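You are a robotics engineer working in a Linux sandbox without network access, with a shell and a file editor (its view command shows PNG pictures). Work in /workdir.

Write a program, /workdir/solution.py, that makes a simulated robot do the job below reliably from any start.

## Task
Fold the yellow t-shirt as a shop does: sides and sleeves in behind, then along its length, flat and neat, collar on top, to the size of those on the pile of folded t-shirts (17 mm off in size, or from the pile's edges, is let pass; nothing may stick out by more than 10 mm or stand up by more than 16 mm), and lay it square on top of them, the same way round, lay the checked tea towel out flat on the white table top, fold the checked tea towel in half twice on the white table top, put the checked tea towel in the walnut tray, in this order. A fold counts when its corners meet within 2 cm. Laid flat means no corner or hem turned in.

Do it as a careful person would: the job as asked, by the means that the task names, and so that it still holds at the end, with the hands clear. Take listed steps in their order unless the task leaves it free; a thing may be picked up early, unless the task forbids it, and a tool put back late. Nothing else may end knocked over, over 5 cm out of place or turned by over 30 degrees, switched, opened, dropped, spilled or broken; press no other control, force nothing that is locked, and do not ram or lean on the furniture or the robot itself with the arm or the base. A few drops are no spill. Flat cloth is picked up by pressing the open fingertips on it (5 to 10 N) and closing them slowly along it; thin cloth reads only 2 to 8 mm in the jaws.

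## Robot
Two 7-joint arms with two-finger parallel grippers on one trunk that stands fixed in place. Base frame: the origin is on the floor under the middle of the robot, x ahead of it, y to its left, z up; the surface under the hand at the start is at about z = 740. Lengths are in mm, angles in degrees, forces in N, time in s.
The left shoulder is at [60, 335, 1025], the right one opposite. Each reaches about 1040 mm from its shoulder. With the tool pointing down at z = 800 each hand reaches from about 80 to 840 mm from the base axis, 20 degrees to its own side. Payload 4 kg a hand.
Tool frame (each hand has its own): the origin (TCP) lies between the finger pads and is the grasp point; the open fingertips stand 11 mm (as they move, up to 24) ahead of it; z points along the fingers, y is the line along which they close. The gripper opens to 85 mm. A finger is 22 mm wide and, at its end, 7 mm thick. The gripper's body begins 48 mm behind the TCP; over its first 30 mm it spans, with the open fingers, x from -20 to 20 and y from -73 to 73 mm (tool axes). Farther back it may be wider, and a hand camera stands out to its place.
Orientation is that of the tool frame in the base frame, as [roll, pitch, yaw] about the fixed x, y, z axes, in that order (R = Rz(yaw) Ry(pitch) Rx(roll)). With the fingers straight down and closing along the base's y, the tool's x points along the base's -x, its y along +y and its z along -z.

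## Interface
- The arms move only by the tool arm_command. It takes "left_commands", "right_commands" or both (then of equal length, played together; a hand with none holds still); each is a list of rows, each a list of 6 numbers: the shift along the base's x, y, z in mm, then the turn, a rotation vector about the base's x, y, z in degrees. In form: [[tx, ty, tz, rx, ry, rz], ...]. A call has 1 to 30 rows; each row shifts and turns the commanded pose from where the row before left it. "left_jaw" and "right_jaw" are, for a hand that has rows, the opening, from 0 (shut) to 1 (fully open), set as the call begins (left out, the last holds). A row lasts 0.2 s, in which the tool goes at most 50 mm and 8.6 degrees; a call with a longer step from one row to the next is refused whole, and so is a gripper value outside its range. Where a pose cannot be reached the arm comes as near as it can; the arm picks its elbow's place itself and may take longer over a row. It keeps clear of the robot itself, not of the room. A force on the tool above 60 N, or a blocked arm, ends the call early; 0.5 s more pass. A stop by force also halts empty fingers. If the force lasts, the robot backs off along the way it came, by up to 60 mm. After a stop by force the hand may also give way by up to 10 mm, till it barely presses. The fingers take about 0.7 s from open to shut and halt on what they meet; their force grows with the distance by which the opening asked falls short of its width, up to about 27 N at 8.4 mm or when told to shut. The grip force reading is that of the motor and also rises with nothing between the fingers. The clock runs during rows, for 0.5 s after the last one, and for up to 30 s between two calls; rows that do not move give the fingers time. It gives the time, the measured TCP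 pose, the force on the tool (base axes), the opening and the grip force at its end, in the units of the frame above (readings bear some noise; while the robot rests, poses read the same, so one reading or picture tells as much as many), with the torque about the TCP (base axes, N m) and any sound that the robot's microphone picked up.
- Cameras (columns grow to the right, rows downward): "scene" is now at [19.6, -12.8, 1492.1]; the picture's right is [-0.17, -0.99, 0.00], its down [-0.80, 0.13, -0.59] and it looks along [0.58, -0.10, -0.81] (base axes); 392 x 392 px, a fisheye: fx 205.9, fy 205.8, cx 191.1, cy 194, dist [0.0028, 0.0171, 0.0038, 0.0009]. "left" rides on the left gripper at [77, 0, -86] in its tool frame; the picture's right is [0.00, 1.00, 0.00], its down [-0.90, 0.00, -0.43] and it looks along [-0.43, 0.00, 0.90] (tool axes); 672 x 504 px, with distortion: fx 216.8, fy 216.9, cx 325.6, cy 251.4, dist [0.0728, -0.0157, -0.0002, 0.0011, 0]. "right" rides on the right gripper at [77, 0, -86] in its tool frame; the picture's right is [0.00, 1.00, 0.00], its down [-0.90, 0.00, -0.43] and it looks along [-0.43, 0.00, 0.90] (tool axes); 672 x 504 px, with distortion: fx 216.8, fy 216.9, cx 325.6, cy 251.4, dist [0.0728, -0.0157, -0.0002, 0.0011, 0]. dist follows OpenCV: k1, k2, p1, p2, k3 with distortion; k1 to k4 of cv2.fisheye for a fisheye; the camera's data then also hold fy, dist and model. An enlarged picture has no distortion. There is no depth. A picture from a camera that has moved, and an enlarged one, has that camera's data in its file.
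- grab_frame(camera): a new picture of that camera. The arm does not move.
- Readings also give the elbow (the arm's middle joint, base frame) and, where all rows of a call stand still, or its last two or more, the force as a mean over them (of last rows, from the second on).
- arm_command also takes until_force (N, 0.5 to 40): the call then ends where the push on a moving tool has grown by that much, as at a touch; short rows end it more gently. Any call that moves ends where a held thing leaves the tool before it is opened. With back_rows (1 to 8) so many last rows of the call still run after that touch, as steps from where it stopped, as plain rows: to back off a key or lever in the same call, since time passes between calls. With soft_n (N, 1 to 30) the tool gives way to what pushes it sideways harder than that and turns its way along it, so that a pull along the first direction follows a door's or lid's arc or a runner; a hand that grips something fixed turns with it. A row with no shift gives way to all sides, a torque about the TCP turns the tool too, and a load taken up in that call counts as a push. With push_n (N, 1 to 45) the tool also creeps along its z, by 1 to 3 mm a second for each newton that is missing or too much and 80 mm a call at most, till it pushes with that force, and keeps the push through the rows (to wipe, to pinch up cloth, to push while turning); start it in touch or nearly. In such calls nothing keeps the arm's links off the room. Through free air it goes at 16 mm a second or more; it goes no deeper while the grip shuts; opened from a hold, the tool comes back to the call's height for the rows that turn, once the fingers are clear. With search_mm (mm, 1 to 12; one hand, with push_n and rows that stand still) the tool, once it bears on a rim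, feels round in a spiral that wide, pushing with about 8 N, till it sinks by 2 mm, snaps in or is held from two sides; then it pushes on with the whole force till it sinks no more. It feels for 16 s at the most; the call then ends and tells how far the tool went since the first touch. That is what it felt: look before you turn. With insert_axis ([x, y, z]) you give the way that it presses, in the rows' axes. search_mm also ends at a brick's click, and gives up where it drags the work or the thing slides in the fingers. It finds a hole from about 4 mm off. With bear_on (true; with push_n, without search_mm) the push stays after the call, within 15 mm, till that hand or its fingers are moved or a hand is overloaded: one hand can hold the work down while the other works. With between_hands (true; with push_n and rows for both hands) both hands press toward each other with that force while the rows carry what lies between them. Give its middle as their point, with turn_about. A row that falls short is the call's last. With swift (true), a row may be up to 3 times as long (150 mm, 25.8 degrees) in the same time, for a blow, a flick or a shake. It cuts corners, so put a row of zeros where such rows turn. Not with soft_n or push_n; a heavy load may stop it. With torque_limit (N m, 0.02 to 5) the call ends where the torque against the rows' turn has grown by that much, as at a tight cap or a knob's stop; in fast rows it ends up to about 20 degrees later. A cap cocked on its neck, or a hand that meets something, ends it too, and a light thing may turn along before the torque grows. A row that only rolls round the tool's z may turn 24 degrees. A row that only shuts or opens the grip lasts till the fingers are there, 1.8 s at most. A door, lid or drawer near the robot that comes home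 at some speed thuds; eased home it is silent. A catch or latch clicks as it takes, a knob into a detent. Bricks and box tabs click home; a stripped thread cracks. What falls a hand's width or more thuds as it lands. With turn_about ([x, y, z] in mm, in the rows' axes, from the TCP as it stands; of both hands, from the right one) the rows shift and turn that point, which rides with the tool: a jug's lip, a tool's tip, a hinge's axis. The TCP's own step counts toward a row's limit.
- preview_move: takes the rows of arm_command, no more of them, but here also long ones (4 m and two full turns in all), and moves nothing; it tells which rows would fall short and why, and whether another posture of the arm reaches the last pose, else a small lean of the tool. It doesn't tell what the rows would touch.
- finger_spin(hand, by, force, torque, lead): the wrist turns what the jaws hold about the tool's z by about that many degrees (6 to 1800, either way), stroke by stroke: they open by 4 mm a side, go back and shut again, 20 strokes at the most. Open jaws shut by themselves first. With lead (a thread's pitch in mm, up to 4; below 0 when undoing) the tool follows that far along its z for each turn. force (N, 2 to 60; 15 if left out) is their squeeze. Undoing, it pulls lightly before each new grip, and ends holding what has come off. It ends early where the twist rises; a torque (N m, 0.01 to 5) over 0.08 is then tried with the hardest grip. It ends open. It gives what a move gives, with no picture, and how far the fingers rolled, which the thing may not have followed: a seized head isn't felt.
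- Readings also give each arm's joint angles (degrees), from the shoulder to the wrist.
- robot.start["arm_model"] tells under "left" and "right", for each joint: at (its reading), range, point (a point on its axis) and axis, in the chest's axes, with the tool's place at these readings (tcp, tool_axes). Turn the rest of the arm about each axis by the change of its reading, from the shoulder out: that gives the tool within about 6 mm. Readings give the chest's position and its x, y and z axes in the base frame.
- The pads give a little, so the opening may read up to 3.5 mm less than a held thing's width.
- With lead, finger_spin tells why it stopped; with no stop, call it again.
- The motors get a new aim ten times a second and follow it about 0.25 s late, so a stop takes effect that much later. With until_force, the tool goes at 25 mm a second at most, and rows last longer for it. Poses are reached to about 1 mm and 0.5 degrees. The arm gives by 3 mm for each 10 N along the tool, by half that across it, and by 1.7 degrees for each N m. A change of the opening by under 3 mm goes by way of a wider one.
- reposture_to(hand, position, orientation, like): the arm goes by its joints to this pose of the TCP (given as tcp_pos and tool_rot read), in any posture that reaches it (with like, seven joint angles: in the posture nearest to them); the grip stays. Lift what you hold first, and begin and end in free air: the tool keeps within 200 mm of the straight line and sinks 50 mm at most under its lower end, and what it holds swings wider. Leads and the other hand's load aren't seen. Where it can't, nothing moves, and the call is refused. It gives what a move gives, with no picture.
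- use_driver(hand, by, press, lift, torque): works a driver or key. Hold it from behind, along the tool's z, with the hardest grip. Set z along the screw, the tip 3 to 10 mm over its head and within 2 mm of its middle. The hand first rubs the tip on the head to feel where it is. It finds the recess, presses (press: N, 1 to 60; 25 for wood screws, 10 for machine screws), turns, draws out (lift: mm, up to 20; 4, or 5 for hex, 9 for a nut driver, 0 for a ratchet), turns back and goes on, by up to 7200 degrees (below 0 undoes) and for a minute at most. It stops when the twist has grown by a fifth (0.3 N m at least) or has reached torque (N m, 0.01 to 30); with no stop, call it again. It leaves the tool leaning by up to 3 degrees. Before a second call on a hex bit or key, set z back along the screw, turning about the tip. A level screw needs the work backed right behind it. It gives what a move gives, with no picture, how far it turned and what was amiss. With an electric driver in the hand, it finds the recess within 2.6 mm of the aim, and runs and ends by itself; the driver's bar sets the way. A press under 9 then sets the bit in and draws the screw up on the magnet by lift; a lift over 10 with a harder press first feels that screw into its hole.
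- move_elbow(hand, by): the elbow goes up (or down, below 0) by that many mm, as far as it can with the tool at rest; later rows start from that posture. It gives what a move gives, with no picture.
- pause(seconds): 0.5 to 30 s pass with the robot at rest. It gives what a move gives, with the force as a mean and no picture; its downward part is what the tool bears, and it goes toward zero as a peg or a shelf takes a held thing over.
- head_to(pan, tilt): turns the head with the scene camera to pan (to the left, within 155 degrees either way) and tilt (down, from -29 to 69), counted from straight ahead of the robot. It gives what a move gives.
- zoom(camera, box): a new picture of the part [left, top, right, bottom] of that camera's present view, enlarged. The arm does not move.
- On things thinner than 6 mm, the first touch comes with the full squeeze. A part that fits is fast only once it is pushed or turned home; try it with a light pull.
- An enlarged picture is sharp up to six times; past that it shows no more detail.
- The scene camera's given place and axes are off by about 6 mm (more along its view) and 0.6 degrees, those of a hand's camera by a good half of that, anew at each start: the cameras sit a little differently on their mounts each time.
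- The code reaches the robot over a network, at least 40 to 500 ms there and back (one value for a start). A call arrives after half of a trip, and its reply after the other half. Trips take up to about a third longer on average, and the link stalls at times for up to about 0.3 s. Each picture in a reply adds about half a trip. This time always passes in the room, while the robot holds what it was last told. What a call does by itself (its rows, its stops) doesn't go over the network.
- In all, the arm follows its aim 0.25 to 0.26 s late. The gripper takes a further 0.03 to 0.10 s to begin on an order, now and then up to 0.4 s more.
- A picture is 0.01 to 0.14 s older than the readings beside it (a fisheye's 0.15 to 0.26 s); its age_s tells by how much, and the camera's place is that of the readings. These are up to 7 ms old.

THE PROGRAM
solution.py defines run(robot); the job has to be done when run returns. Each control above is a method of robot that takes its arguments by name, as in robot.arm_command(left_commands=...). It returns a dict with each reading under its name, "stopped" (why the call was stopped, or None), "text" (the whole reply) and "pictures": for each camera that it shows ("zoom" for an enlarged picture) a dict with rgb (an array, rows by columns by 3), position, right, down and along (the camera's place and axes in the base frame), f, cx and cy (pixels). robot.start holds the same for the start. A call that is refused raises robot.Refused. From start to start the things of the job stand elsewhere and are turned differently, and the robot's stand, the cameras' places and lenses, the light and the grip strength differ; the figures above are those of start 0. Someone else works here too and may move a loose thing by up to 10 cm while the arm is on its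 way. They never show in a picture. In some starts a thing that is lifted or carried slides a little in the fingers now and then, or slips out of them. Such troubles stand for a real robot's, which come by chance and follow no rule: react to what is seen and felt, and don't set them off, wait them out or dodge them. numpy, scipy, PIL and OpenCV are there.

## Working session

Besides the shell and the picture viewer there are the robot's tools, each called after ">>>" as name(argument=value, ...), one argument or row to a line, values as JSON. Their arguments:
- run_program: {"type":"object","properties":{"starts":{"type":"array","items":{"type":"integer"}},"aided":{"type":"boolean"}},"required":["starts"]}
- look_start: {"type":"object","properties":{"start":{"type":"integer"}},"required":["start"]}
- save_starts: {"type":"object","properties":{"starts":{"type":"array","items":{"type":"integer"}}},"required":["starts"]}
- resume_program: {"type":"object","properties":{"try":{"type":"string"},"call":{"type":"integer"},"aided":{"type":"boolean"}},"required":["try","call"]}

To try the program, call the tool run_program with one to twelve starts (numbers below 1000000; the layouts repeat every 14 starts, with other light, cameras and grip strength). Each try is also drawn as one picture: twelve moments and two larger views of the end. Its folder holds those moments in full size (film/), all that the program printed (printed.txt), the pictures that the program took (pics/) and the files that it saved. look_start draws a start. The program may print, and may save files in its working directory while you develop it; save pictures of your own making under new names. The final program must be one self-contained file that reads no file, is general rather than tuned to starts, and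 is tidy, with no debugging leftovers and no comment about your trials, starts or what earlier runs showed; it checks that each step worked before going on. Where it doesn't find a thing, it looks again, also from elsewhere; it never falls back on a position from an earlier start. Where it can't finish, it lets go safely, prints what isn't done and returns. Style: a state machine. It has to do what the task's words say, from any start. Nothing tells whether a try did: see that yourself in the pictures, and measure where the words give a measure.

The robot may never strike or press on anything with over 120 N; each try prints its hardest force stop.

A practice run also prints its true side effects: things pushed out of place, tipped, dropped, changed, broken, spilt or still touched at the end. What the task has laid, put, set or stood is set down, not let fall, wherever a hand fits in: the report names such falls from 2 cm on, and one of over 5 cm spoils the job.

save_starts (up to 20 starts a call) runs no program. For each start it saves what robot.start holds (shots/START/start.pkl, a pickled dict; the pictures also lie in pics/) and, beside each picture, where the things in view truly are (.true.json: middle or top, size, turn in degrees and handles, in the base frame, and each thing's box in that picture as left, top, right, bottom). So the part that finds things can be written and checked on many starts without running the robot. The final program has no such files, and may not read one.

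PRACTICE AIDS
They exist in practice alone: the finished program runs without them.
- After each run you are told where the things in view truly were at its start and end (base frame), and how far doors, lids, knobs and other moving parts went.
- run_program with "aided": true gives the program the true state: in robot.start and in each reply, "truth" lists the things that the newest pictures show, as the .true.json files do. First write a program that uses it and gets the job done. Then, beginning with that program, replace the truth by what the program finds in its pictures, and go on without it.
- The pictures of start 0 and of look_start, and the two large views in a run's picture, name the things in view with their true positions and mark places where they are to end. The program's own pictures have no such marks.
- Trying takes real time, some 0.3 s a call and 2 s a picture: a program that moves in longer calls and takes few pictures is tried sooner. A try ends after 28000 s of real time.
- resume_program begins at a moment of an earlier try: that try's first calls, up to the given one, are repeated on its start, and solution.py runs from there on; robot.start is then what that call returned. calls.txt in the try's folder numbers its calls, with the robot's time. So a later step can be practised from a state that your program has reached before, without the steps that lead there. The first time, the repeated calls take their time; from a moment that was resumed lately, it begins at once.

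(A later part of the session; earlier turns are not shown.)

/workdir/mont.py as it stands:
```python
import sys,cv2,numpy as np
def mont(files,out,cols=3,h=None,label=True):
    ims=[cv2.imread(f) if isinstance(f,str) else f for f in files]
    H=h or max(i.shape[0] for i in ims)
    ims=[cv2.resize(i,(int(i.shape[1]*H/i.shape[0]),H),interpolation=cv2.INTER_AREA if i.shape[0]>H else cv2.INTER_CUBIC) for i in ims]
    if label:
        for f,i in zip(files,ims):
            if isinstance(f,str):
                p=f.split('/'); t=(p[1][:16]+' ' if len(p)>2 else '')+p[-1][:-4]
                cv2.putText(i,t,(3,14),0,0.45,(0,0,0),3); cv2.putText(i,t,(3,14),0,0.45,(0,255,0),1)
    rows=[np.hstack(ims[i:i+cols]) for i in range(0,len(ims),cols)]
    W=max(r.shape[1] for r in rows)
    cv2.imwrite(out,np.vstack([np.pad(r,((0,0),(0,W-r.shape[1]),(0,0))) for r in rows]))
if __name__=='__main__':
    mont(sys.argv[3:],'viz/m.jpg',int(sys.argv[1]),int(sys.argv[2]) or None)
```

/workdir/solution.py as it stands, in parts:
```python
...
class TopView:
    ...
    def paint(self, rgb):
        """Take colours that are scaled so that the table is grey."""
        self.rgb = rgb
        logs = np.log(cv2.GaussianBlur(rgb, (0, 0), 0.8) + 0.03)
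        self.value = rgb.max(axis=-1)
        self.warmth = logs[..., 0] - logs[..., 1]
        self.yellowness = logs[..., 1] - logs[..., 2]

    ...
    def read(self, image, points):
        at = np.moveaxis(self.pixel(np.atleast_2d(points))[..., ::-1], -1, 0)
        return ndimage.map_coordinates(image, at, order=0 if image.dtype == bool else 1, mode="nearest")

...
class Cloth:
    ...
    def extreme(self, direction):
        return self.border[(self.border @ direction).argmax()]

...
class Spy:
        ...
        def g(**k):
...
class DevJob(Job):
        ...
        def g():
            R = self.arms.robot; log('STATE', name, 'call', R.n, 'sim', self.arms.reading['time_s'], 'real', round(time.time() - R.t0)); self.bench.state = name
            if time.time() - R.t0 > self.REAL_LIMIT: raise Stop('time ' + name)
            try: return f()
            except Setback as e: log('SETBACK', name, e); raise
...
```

View /workdir/viz/m.jpg

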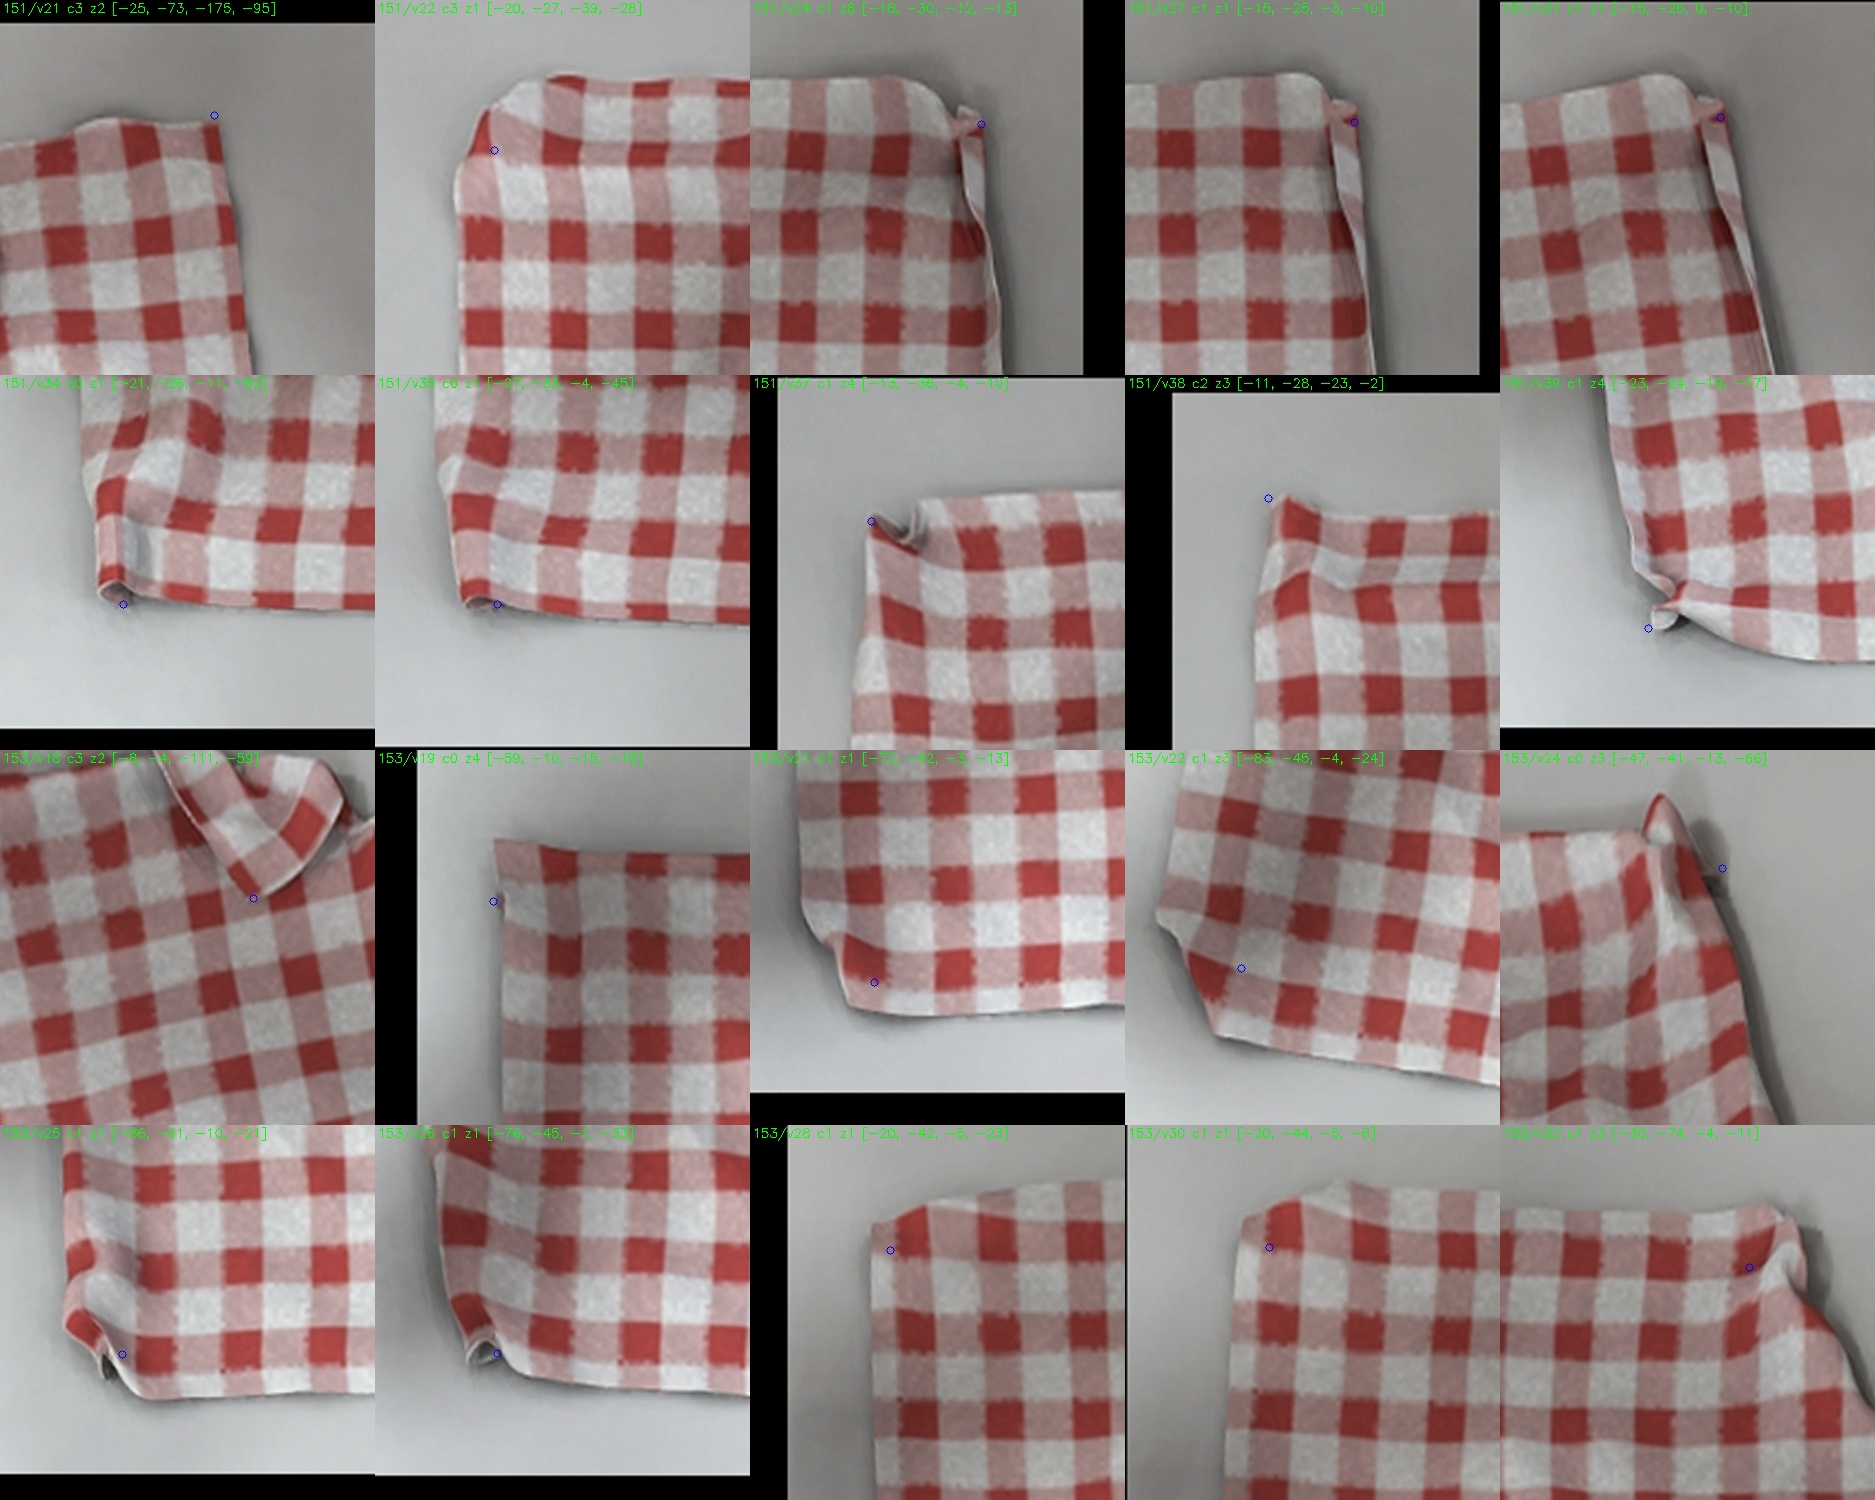

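```bash
cd /workdir; python3 dev/r.py runs/016_* | grep -v '^    ' | cut -c1-420; for s in 151 153 140 141 142; do echo $s; grep -A1 -E "jaw': 0.0\}" runs/019_start$s/log.txt | grep -oE " w[0-9.]+ g[0-9]+" | head -8 | tr '\n' ' '; done; grep -E "^RES" runs/019_start153/log.txt | cut -c1-130 | sed -n 4,12p
```

```text
start100 p1:20 trail p2:27 trail p3:37 LF435 p4:56 LT192 p5:84 LT LT237 p6:87(-4) LT362 p7:94(87) LT202 p8:95(62) LT221
start105 p1:20 trail p2:38 LF409 p3:45 LT202 p4:63 LT LT186 p5:63 LT220 p6:70 LT LT218 p7:70 LT220
start109 p1:23 trail p2:35 LT192 p3:51 LT LT304 p4:73 LT236 p5:95(8) S0 S2 p6:98(9) HALVE@127/1178 !slip p8:50 LT !slip p9:50 LT241 p10:51 LT237
start111 p1:20 trail p2:29 LT406 p3:44 LT452 p4:59 LT245 p5:97(6) S0 S2 p6:97(0) S0 S3 p7:99(0) HALVE@140/1240 
start114 p1:20 trail p2:27 trail p3:36 LF !the left hand is empty p4:18 trail !slip p5:19 trail p6:38 LT230 p7:41 LT391 p8:57 LF428
start119 p1:20 trail p2:49 LT263 p3:72 LT LT362 p4:96(10) S0 S2 p5:98(1) S0 S3 p6:98(1) LT251 p7:97(-9) S0 S2
start123 p1:23 trail p2:35 LF462 p3:55 LT225 p4:97(15) S0 S2 p5:98(22) SQ p6:99(10) S0 S2 p7:98(14) HALVE@126/1163 
start125 p1:20 trail p2:51 LF486 p3:57 LT465 p4:59 LT209 p5:90(36) LT345 p6:95(54) LT224 p7:98(14) S0 S2 p8:99(-1) HALVE@152/1287 
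start128 p1:20 trail p2:28 LF518 p3:59 LT210 p4:90(9) LT244 p5:90(-27) LT229 p6:93(7) S0 S2 p7:92(-7) S0 S2 p8:92(-1) LT238
start133 p1:20 trail p2:37 LF429 p3:56 LT224 p4:95(18) S0 S2 p5:96(0) S2 p6:98(-4) HALVE@109/1036 
start137 p1:23 trail p2:28 LF338 p3:66 LT341 p4:89(5) LT243 p5:98(8) S0 S2 p6:94(41) SQ p7:96(36) SQ p8:97(32) S0 S2 p9:97(15) HALVE@154/1560
start97 p1:20 trail p2:30 LF !the left hand is empty p3:29 LF !the left hand is empty p4:29 LT !the left hand is empty p5:31 trail p6:31 LF416 p7:73 LT377
151
 w0.3 g22  w0.3 g22  w0.0 g32  w6.1 g23  w4.4 g8  w4.4 g7  w6.8 g18  w4.5 g41 153
 w0.0 g28  w0.0 g28  w0.1 g29  w6.0 g36  w2.2 g36  w7.8 g31  w3.7 g36  w3.4 g28 140
 w0.0 g18  w0.0 g18  w0.1 g18  w6.0 g22  w6.9 g12  w6.9 g11  w4.4 g22  w3.6 g22 141
 w0.0 g24  w0.0 g24  w0.2 g23  w6.0 g29  w3.6 g30  w3.4 g29  w6.4 g20  w2.9 g30 142
 w0.2 g28  w0.2 g29  w0.0 g27  w6.0 g35  w4.7 g5  w4.7 g5  w2.5 g36  w3.5 g5 RES spread_ p17 c234 0.3 top 50
RES spread_ p18 c254 0.91 top 25 sides [-8, -4, -111, -59] z [1, 1, 8, 2] D 112 vis 91 [-7, -76, -33, -17] [6, 22, 16, 19] D -40
RES spread_ p19 c273 0.89 top 17 sides [-59, -10, -15, -18] z [4, 1, 5, 1] D 1 vis 89 [-16, -35, -8, -37] [8, 6, 10, -5] D -10
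RES spread_ p20 c294 0.89 top 33 sides [-69, -32, -15, -39] z [1, 1, 5, 33] D 43 vis 90 [-24, 9, -37, -32] [20, 7, -1, -9] D -15
RES spread_ p21 c310 0.9 top 21 sides [-72, -42, -3, -13] z [1, 1, 6, 21] D 0 vis 90 [-33, 9, -15, -39] [18, 5, -7, -4] D 18
RES spread_ p22 c328 0.9 top 20 sides [-83, -45, -4, -24] z [1, 3, 6, 9] D 19 vis 90 [-39, -3, -28, -32] [27, 8, 1, -3] D 0
RES spread_ p23 c355 0.87 top 32 sides [-56, -66, -27, -97] z [1, 2, 1, 1] D -103 vis 87 [-48, -29, -62, -46] [10, 15, 24, 22] D 4
RES spread_ p24 c374 0.86 top 35 sides [-47, -41, -13, -66] z [3, 1, 1, 1] D -20 vis 86 [-27, -18, -36, -75] [6, 7, 22, 6] D 10
RES spread_ p25 c393 0.89 top 29 sides [-86, -61, -10, -21] z [1, 1, 2, 1] D 13 vis 89 [-41, -15, -17, -70] [15, 0, 17, 14] D -11
```

```bash
cd /workdir; python3 dev/cz.py 019_start153/v{15,16,17,18,19,20,23,24,27,29,31,33,35,36,37}:1
```

```text
(no output)
```

View /workdir/viz/m.jpg

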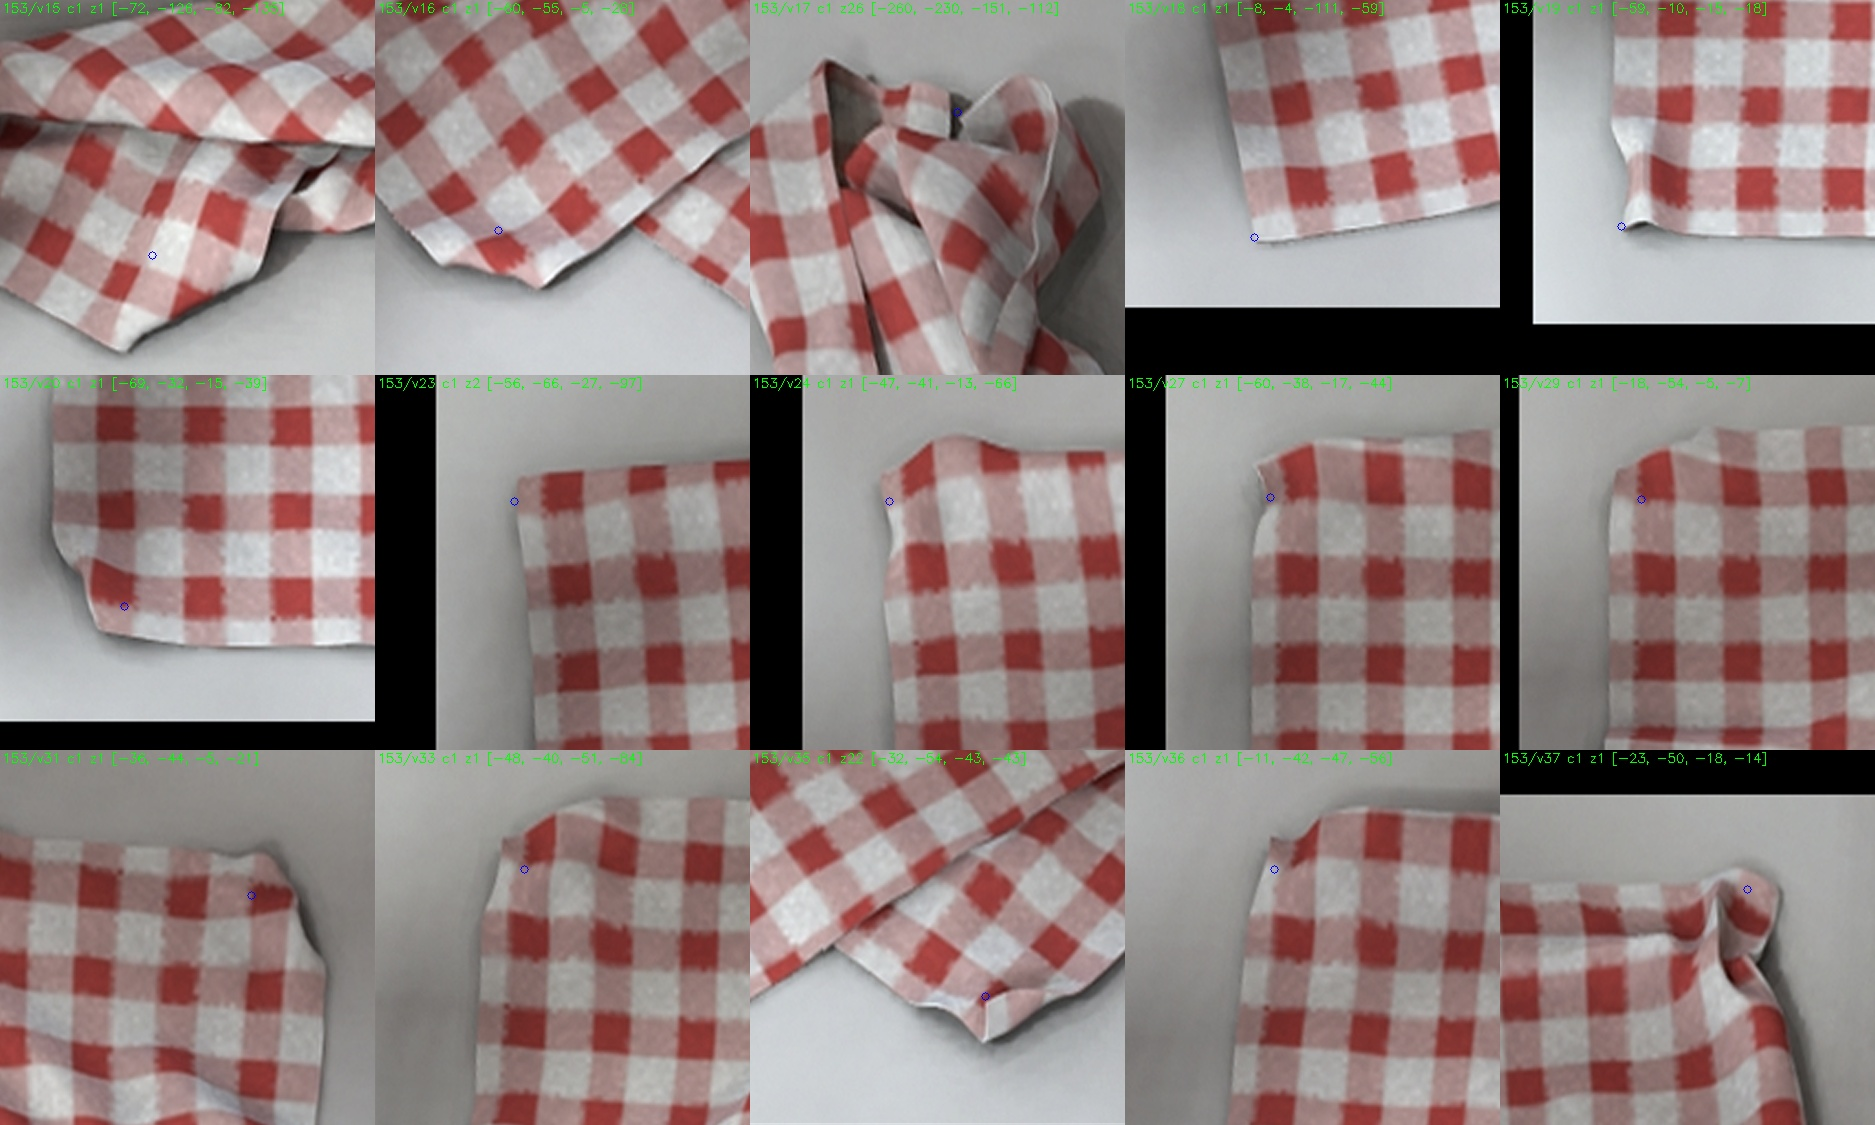

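```bash
cd /workdir; grep -h -A2 "left the tool" runs/01[0-9]_*/log.txt | grep -v '!!' | cut -c1-150 | sed 's/ q\[.*//' | head -64; ls runs/019_start140 | grep -v '^[cv][0-9]'; ls runs/019_start140/film
```

```text
285 arm_command real 3.9 (2399) sim 571.0 rows 25 {'until_force': 2.8} stopped in row 4 (left hand): the held thing left the tool; the commanded pose 
      l [552.9, 158.8, 1244.8] F[0.1, -0.1, -0.4] w0.5 g0
      r [539.1, -94.7, 1243.9] F[-0.1, -0.1, -1.4] w2.2 g40
--
262 arm_command real 22.6 (2062) sim 483.5 rows 17  stopped in row 17 (right hand): the held thing left the tool; the commanded pose is now the measur
      l [569.3, 204.2, 1104.0] F[-0.6, -0.5, 0.8] w2.5 g14
      r [539.7, -157.1, 1103.6] F[-0.3, 0.2, -0.3] w0.1 g31
SETBACK spread_towel stopped in row 17 (right hand): the held thing left the tool; the commanded pose is now the measured one
263 arm_command real 12.1 (2075) sim 487.6 rows 17  
      r [378.4, -520.1, 1021.7] F[-0.6, -0.5, -0.5] w0.1 g31
--
324 arm_command real 14.9 (2551) sim 679.5 rows 13  stopped in row 13 (right hand): the held thing left the tool; the commanded pose is now the measur
      l [733.8, 106.7, 1240.9] F[-0.7, 0.0, 0.4] w3.2 g24
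      r [730.4, -143.6, 1238.8] F[0.0, -0.8, 0.5] w0.0 g19
SETBACK spread_towel stopped in row 13 (right hand): the held thing left the tool; the commanded pose is now the measured one
325 arm_command real 11.6 (2562) sim 683.9 rows 13  
      r [380.6, -520.3, 1023.7] F[0.8, -0.8, 0.0] w0.0 g19
--
451 arm_command real 4.6 (3333) sim 1001.7 rows 25 {'until_force': 2.8} stopped in row 4 (right hand): the held thing left the tool; the commanded pos
      l [548.7, 116.0, 1243.0] F[-0.5, -0.2, -0.2] w2.0 g24
      r [547.3, -154.1, 1244.8] F[0.1, -0.2, -0.2] w0.0 g20
--
213 arm_command real 5.0 (1810) sim 431.4 rows 18  stopped in row 3 (right hand): the held thing left the tool; the commanded pose is now the measured
      l [516.7, -86.5, 791.0] F[-2.7, 0.9, -8.7] w2.6 g36
      r [750.4, -166.8, 775.1] F[-2.1, 0.2, -5.8] w0.0 g28
SETBACK spread_towel stopped in row 3 (right hand): the held thing left the tool; the commanded pose is now the measured one
214 arm_command real 6.2 (1817) sim 434.0 rows 2 {'left_jaw': 0.33, 'right_jaw': 0.33} 
      l [519.9, -90.8, 804.3] F[-0.1, -0.0, 0.1] w28.6 g0
--
277 arm_command real 5.2 (2023) sim 467.2 rows 10  stopped in row 4 (left hand): the held thing left the tool; the commanded pose is now the measured 
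      l [669.3, 246.6, 826.9] F[-1.9, -0.6, -6.3] w0.0 g18
      r [682.6, -145.2, 808.3] F[-2.0, -1.5, -7.0] w2.1 g22
SETBACK spread_towel stopped in row 4 (left hand): the held thing left the tool; the commanded pose is now the measured one
278 arm_command real 10.0 (2033) sim 470.9 rows 11  
      l [383.9, 519.4, 1033.3] F[1.1, 0.2, 0.6] w0.0 g18
--
315 arm_command real 14.3 (2211) sim 536.9 rows 19  stopped in row 15 (right hand): the held thing left the tool; the commanded pose is now the measur
      l [759.3, 221.9, 1079.3] F[0.1, 0.4, 0.7] w2.2 g23
      r [655.2, -43.7, 1079.0] F[0.1, -2.5, 1.2] w0.0 g17
SETBACK spread_towel stopped in row 15 (right hand): the held thing left the tool; the commanded pose is now the measured one
316 arm_command real 10.7 (2222) sim 540.8 rows 13  
      r [378.9, -516.3, 1022.3] F[1.3, 0.4, -0.2] w0.0 g18
--
461 arm_command real 6.9 (2905) sim 797.1 rows 6  stopped in row 4 (left hand): the held thing left the tool; the commanded pose is now the measured o
      l [563.0, 152.0, 832.5] F[0.2, 0.2, 0.3] w2.8 g1
      r [567.5, -42.8, 832.3] F[0.1, -1.2, 0.8] w2.4 g22
SETBACK load_tray stopped in row 4 (left hand): the held thing left the tool; the commanded pose is now the measured one
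462 arm_command real 8.7 (2913) sim 799.4 rows 5  
      l [578.0, 211.3, 827.8] F[0.7, 0.3, -0.1] w0.0 g18
--
59 arm_command real 17.2 (215) sim 105.0 rows 11  stopped in row 11 (left hand): the held thing left the tool; the commanded pose is now the measured 
      l [736.4, 246.4, 1188.5] F[-0.6, -0.2, -0.7] w0.1 g25
      r [735.7, -74.8, 1191.0] F[0.0, 0.7, -0.7] w4.0 g30
SETBACK spread_towel stopped in row 11 (left hand): the held thing left the tool; the commanded pose is now the measured one
60 arm_command real 9.7 (225) sim 108.5 rows 13  
      l [377.3, 518.9, 1024.6] F[-0.8, 0.4, 0.0] w0.1 g24
--
248 arm_command real 10.4 (1075) sim 503.8 rows 6  stopped in row 5 (left hand): the held thing left the tool; the commanded pose is now the measured 
      l [598.6, 215.2, 836.0] F[0.4, -0.1, 2.1] w0.0 g19
      r [609.8, 26.5, 834.4] F[0.0, -0.4, 1.1] w3.8 g24
SETBACK load_tray stopped in row 5 (left hand): the held thing left the tool; the commanded pose is now the measured one
249 arm_command real 9.2 (1084) sim 506.8 rows 11  
      l [375.0, 521.3, 1024.8] F[0.5, 0.3, 0.9] w0.0 g20
--
calls.txt
film
film.png
log.txt
pics
printed.txt
solution.py
00_0s.png
01_36s.png
02_58s.png
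03_100s.png
04_146s.png
05_184s.png
06_258s.png
07_324s.png
08_447s.png
09_618s.png
10_690s.png
11_767s.png
```

```bash
cd /workdir; python3 mont.py 2 560 runs/019_start140/film/08*.png runs/019_start145/film/1[0]*.png
```

```text
(no output)
```

View /workdir/viz/m.jpg

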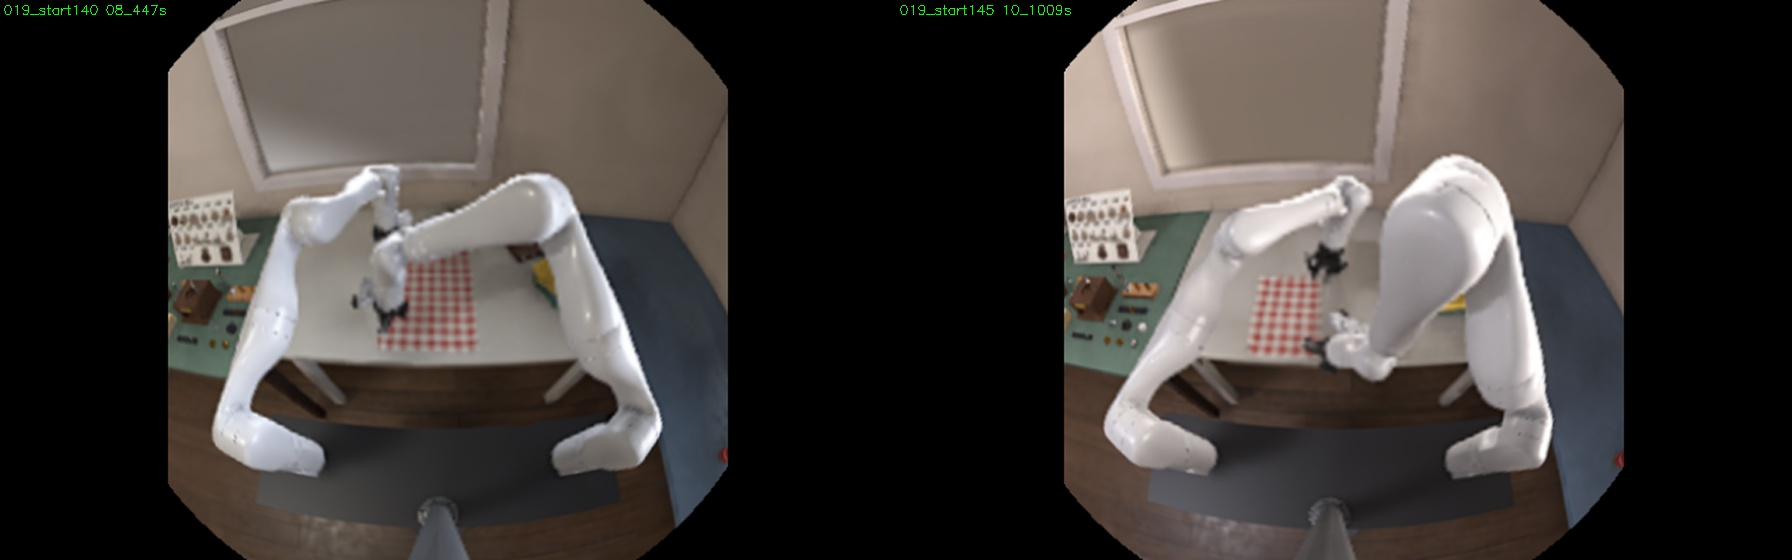

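```bash
cd /workdir; cp -r src src_019; cat > /tmp/far.py <<'E'
import sys, glob, pickle, numpy as np, os
os.chdir('/tmp'); g = {'__name__': 'sol'}; exec(open('/workdir/solution.py').read(), g)
def load(f):
    d = pickle.load(open(glob.glob(f'/workdir/runs/{f}*.pkl')[0], 'rb')); rgb = d['rgb'].astype(np.float32)
    v = g['TopView'](d['high'] - (np.array(rgb.shape[:2]) - 0.5) * d['mm'], d['high'], d['mm'], 0, d['camera']); v.paint(rgb); return v, g['Box'](d['table'][0], 0, d['table'][1]), d
if __name__ == '__main__':
  for f in sys.argv[1:]:
    v, T, d = load(f); t = g['Towel'](v, g['towel_mask'](v, T), T, 4); r = g['rnd']
    near, far = (np.array([t.extreme(g['ray'](way * s)) for s in (1, -1)]) for way in (135, 45))
    print(f, 'edge', r(T.origin[0] - 345), 'near', r(near), 'far', r(far), 'box', r(t.box.origin), r(t.box.angle), r(t.box.size), 'true', r(d['truth']['own_corners']))
E
python3 /tmp/far.py 019_start140/v2{0,1,2} 019_start145/v2{0,1} 019_start145/v3{8,9} 017_start67/v0{3,5,6} 018_start67/v0{3,5,6} 2>&1 | cut -c1-260
```

```text
019_start140/v20 edge 350 near [[365, 248], [364, 38]] far [[649, 247], [656, 36]] box [508, 142] 180 [291, 213] true [[656, 249, 743], [365, 249, 743], [361, 250, 741], [659, 246, 741]]
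019_start140/v21 edge 350 near [[325, 234], [340, 33]] far [[608, 255], [618, 45]] box [473, 144] 2 [290, 213] true [[615, 258, 743], [331, 246, 724], [331, 247, 718], [617, 255, 741]]
019_start140/v22 edge 350 near [[331, 244], [330, 34]] far [[602, 244], [602, 32]] box [465, 140] 179 [284, 214] true [[610, 246, 743], [337, 250, 718], [340, 251, 711], [612, 244, 741]]
019_start145/v20 edge 350 near [[361, 250], [359, 37]] far [[647, 246], [656, 36]] box [504, 140] 179 [291, 214] true [[654, 247, 743], [360, 251, 742], [366, 251, 741], [646, 218, 741]]
019_start145/v21 edge 350 near [[339, 248], [341, 37]] far [[613, 254], [627, 46]] box [474, 144] 1 [292, 213] true [[617, 258, 743], [325, 250, 733], [331, 250, 733], [611, 228, 741]]
019_start145/v38 edge 350 near [[364, 247], [362, 35]] far [[651, 249], [656, 35]] box [507, 140] 0 [292, 216] true [[653, 248, 747], [363, 248, 743], [359, 246, 743], [634, 222, 741]]
019_start145/v39 edge 350 near [[336, 244], [338, 33]] far [[610, 251], [621, 39]] box [472, 142] 1 [291, 214] true [[616, 252, 743], [330, 248, 725], [332, 244, 717], [600, 232, 741]]
017_start67/v03 edge 352 near [[328, 246], [328, 31]] far [[626, 247], [620, 34]] box [471, 139] 0 [302, 215] true [[329, 247, 742], [625, 248, 750], [621, 247, 741], [328, 240, 727]]
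017_start67/v05 edge 352 near [[485, 251], [482, 33]] far [[615, 251], [619, 40]] box [552, 142] 90 [216, 142] true [[617, 254, 744], [620, 250, 742], [617, 249, 741], [614, 233, 756]]
017_start67/v06 edge 352 near [[314, 241], [314, 32]] far [[454, 251], [459, 39]] box [387, 142] 91 [215, 146] true [[459, 254, 744], [461, 251, 742], [458, 249, 741], [449, 236, 757]]
018_start67/v03 edge 352 near [[357, 239], [362, 31]] far [[659, 246], [650, 33]] box [506, 139] 0 [299, 213] true [[362, 246, 752], [658, 246, 749], [652, 247, 741], [354, 240, 741]]
Traceback (most recent call last):
  File "/tmp/far.py", line 8, in <module>
    v, T, d = load(f); t = g['Towel'](v, g['towel_mask'](v, T), T, 4); r = g['rnd']
              ~~~~^^^
  File "/tmp/far.py", line 4, in load
    d = pickle.load(open(glob.glob(f'/workdir/runs/{f}*.pkl')[0], 'rb')); rgb = d['rgb'].astype(np.float32)
                         ~~~~~~~~~~~~~~~~~~~~~~~~~~~~~~~~~~~~^^^
IndexError: list index out of range
```

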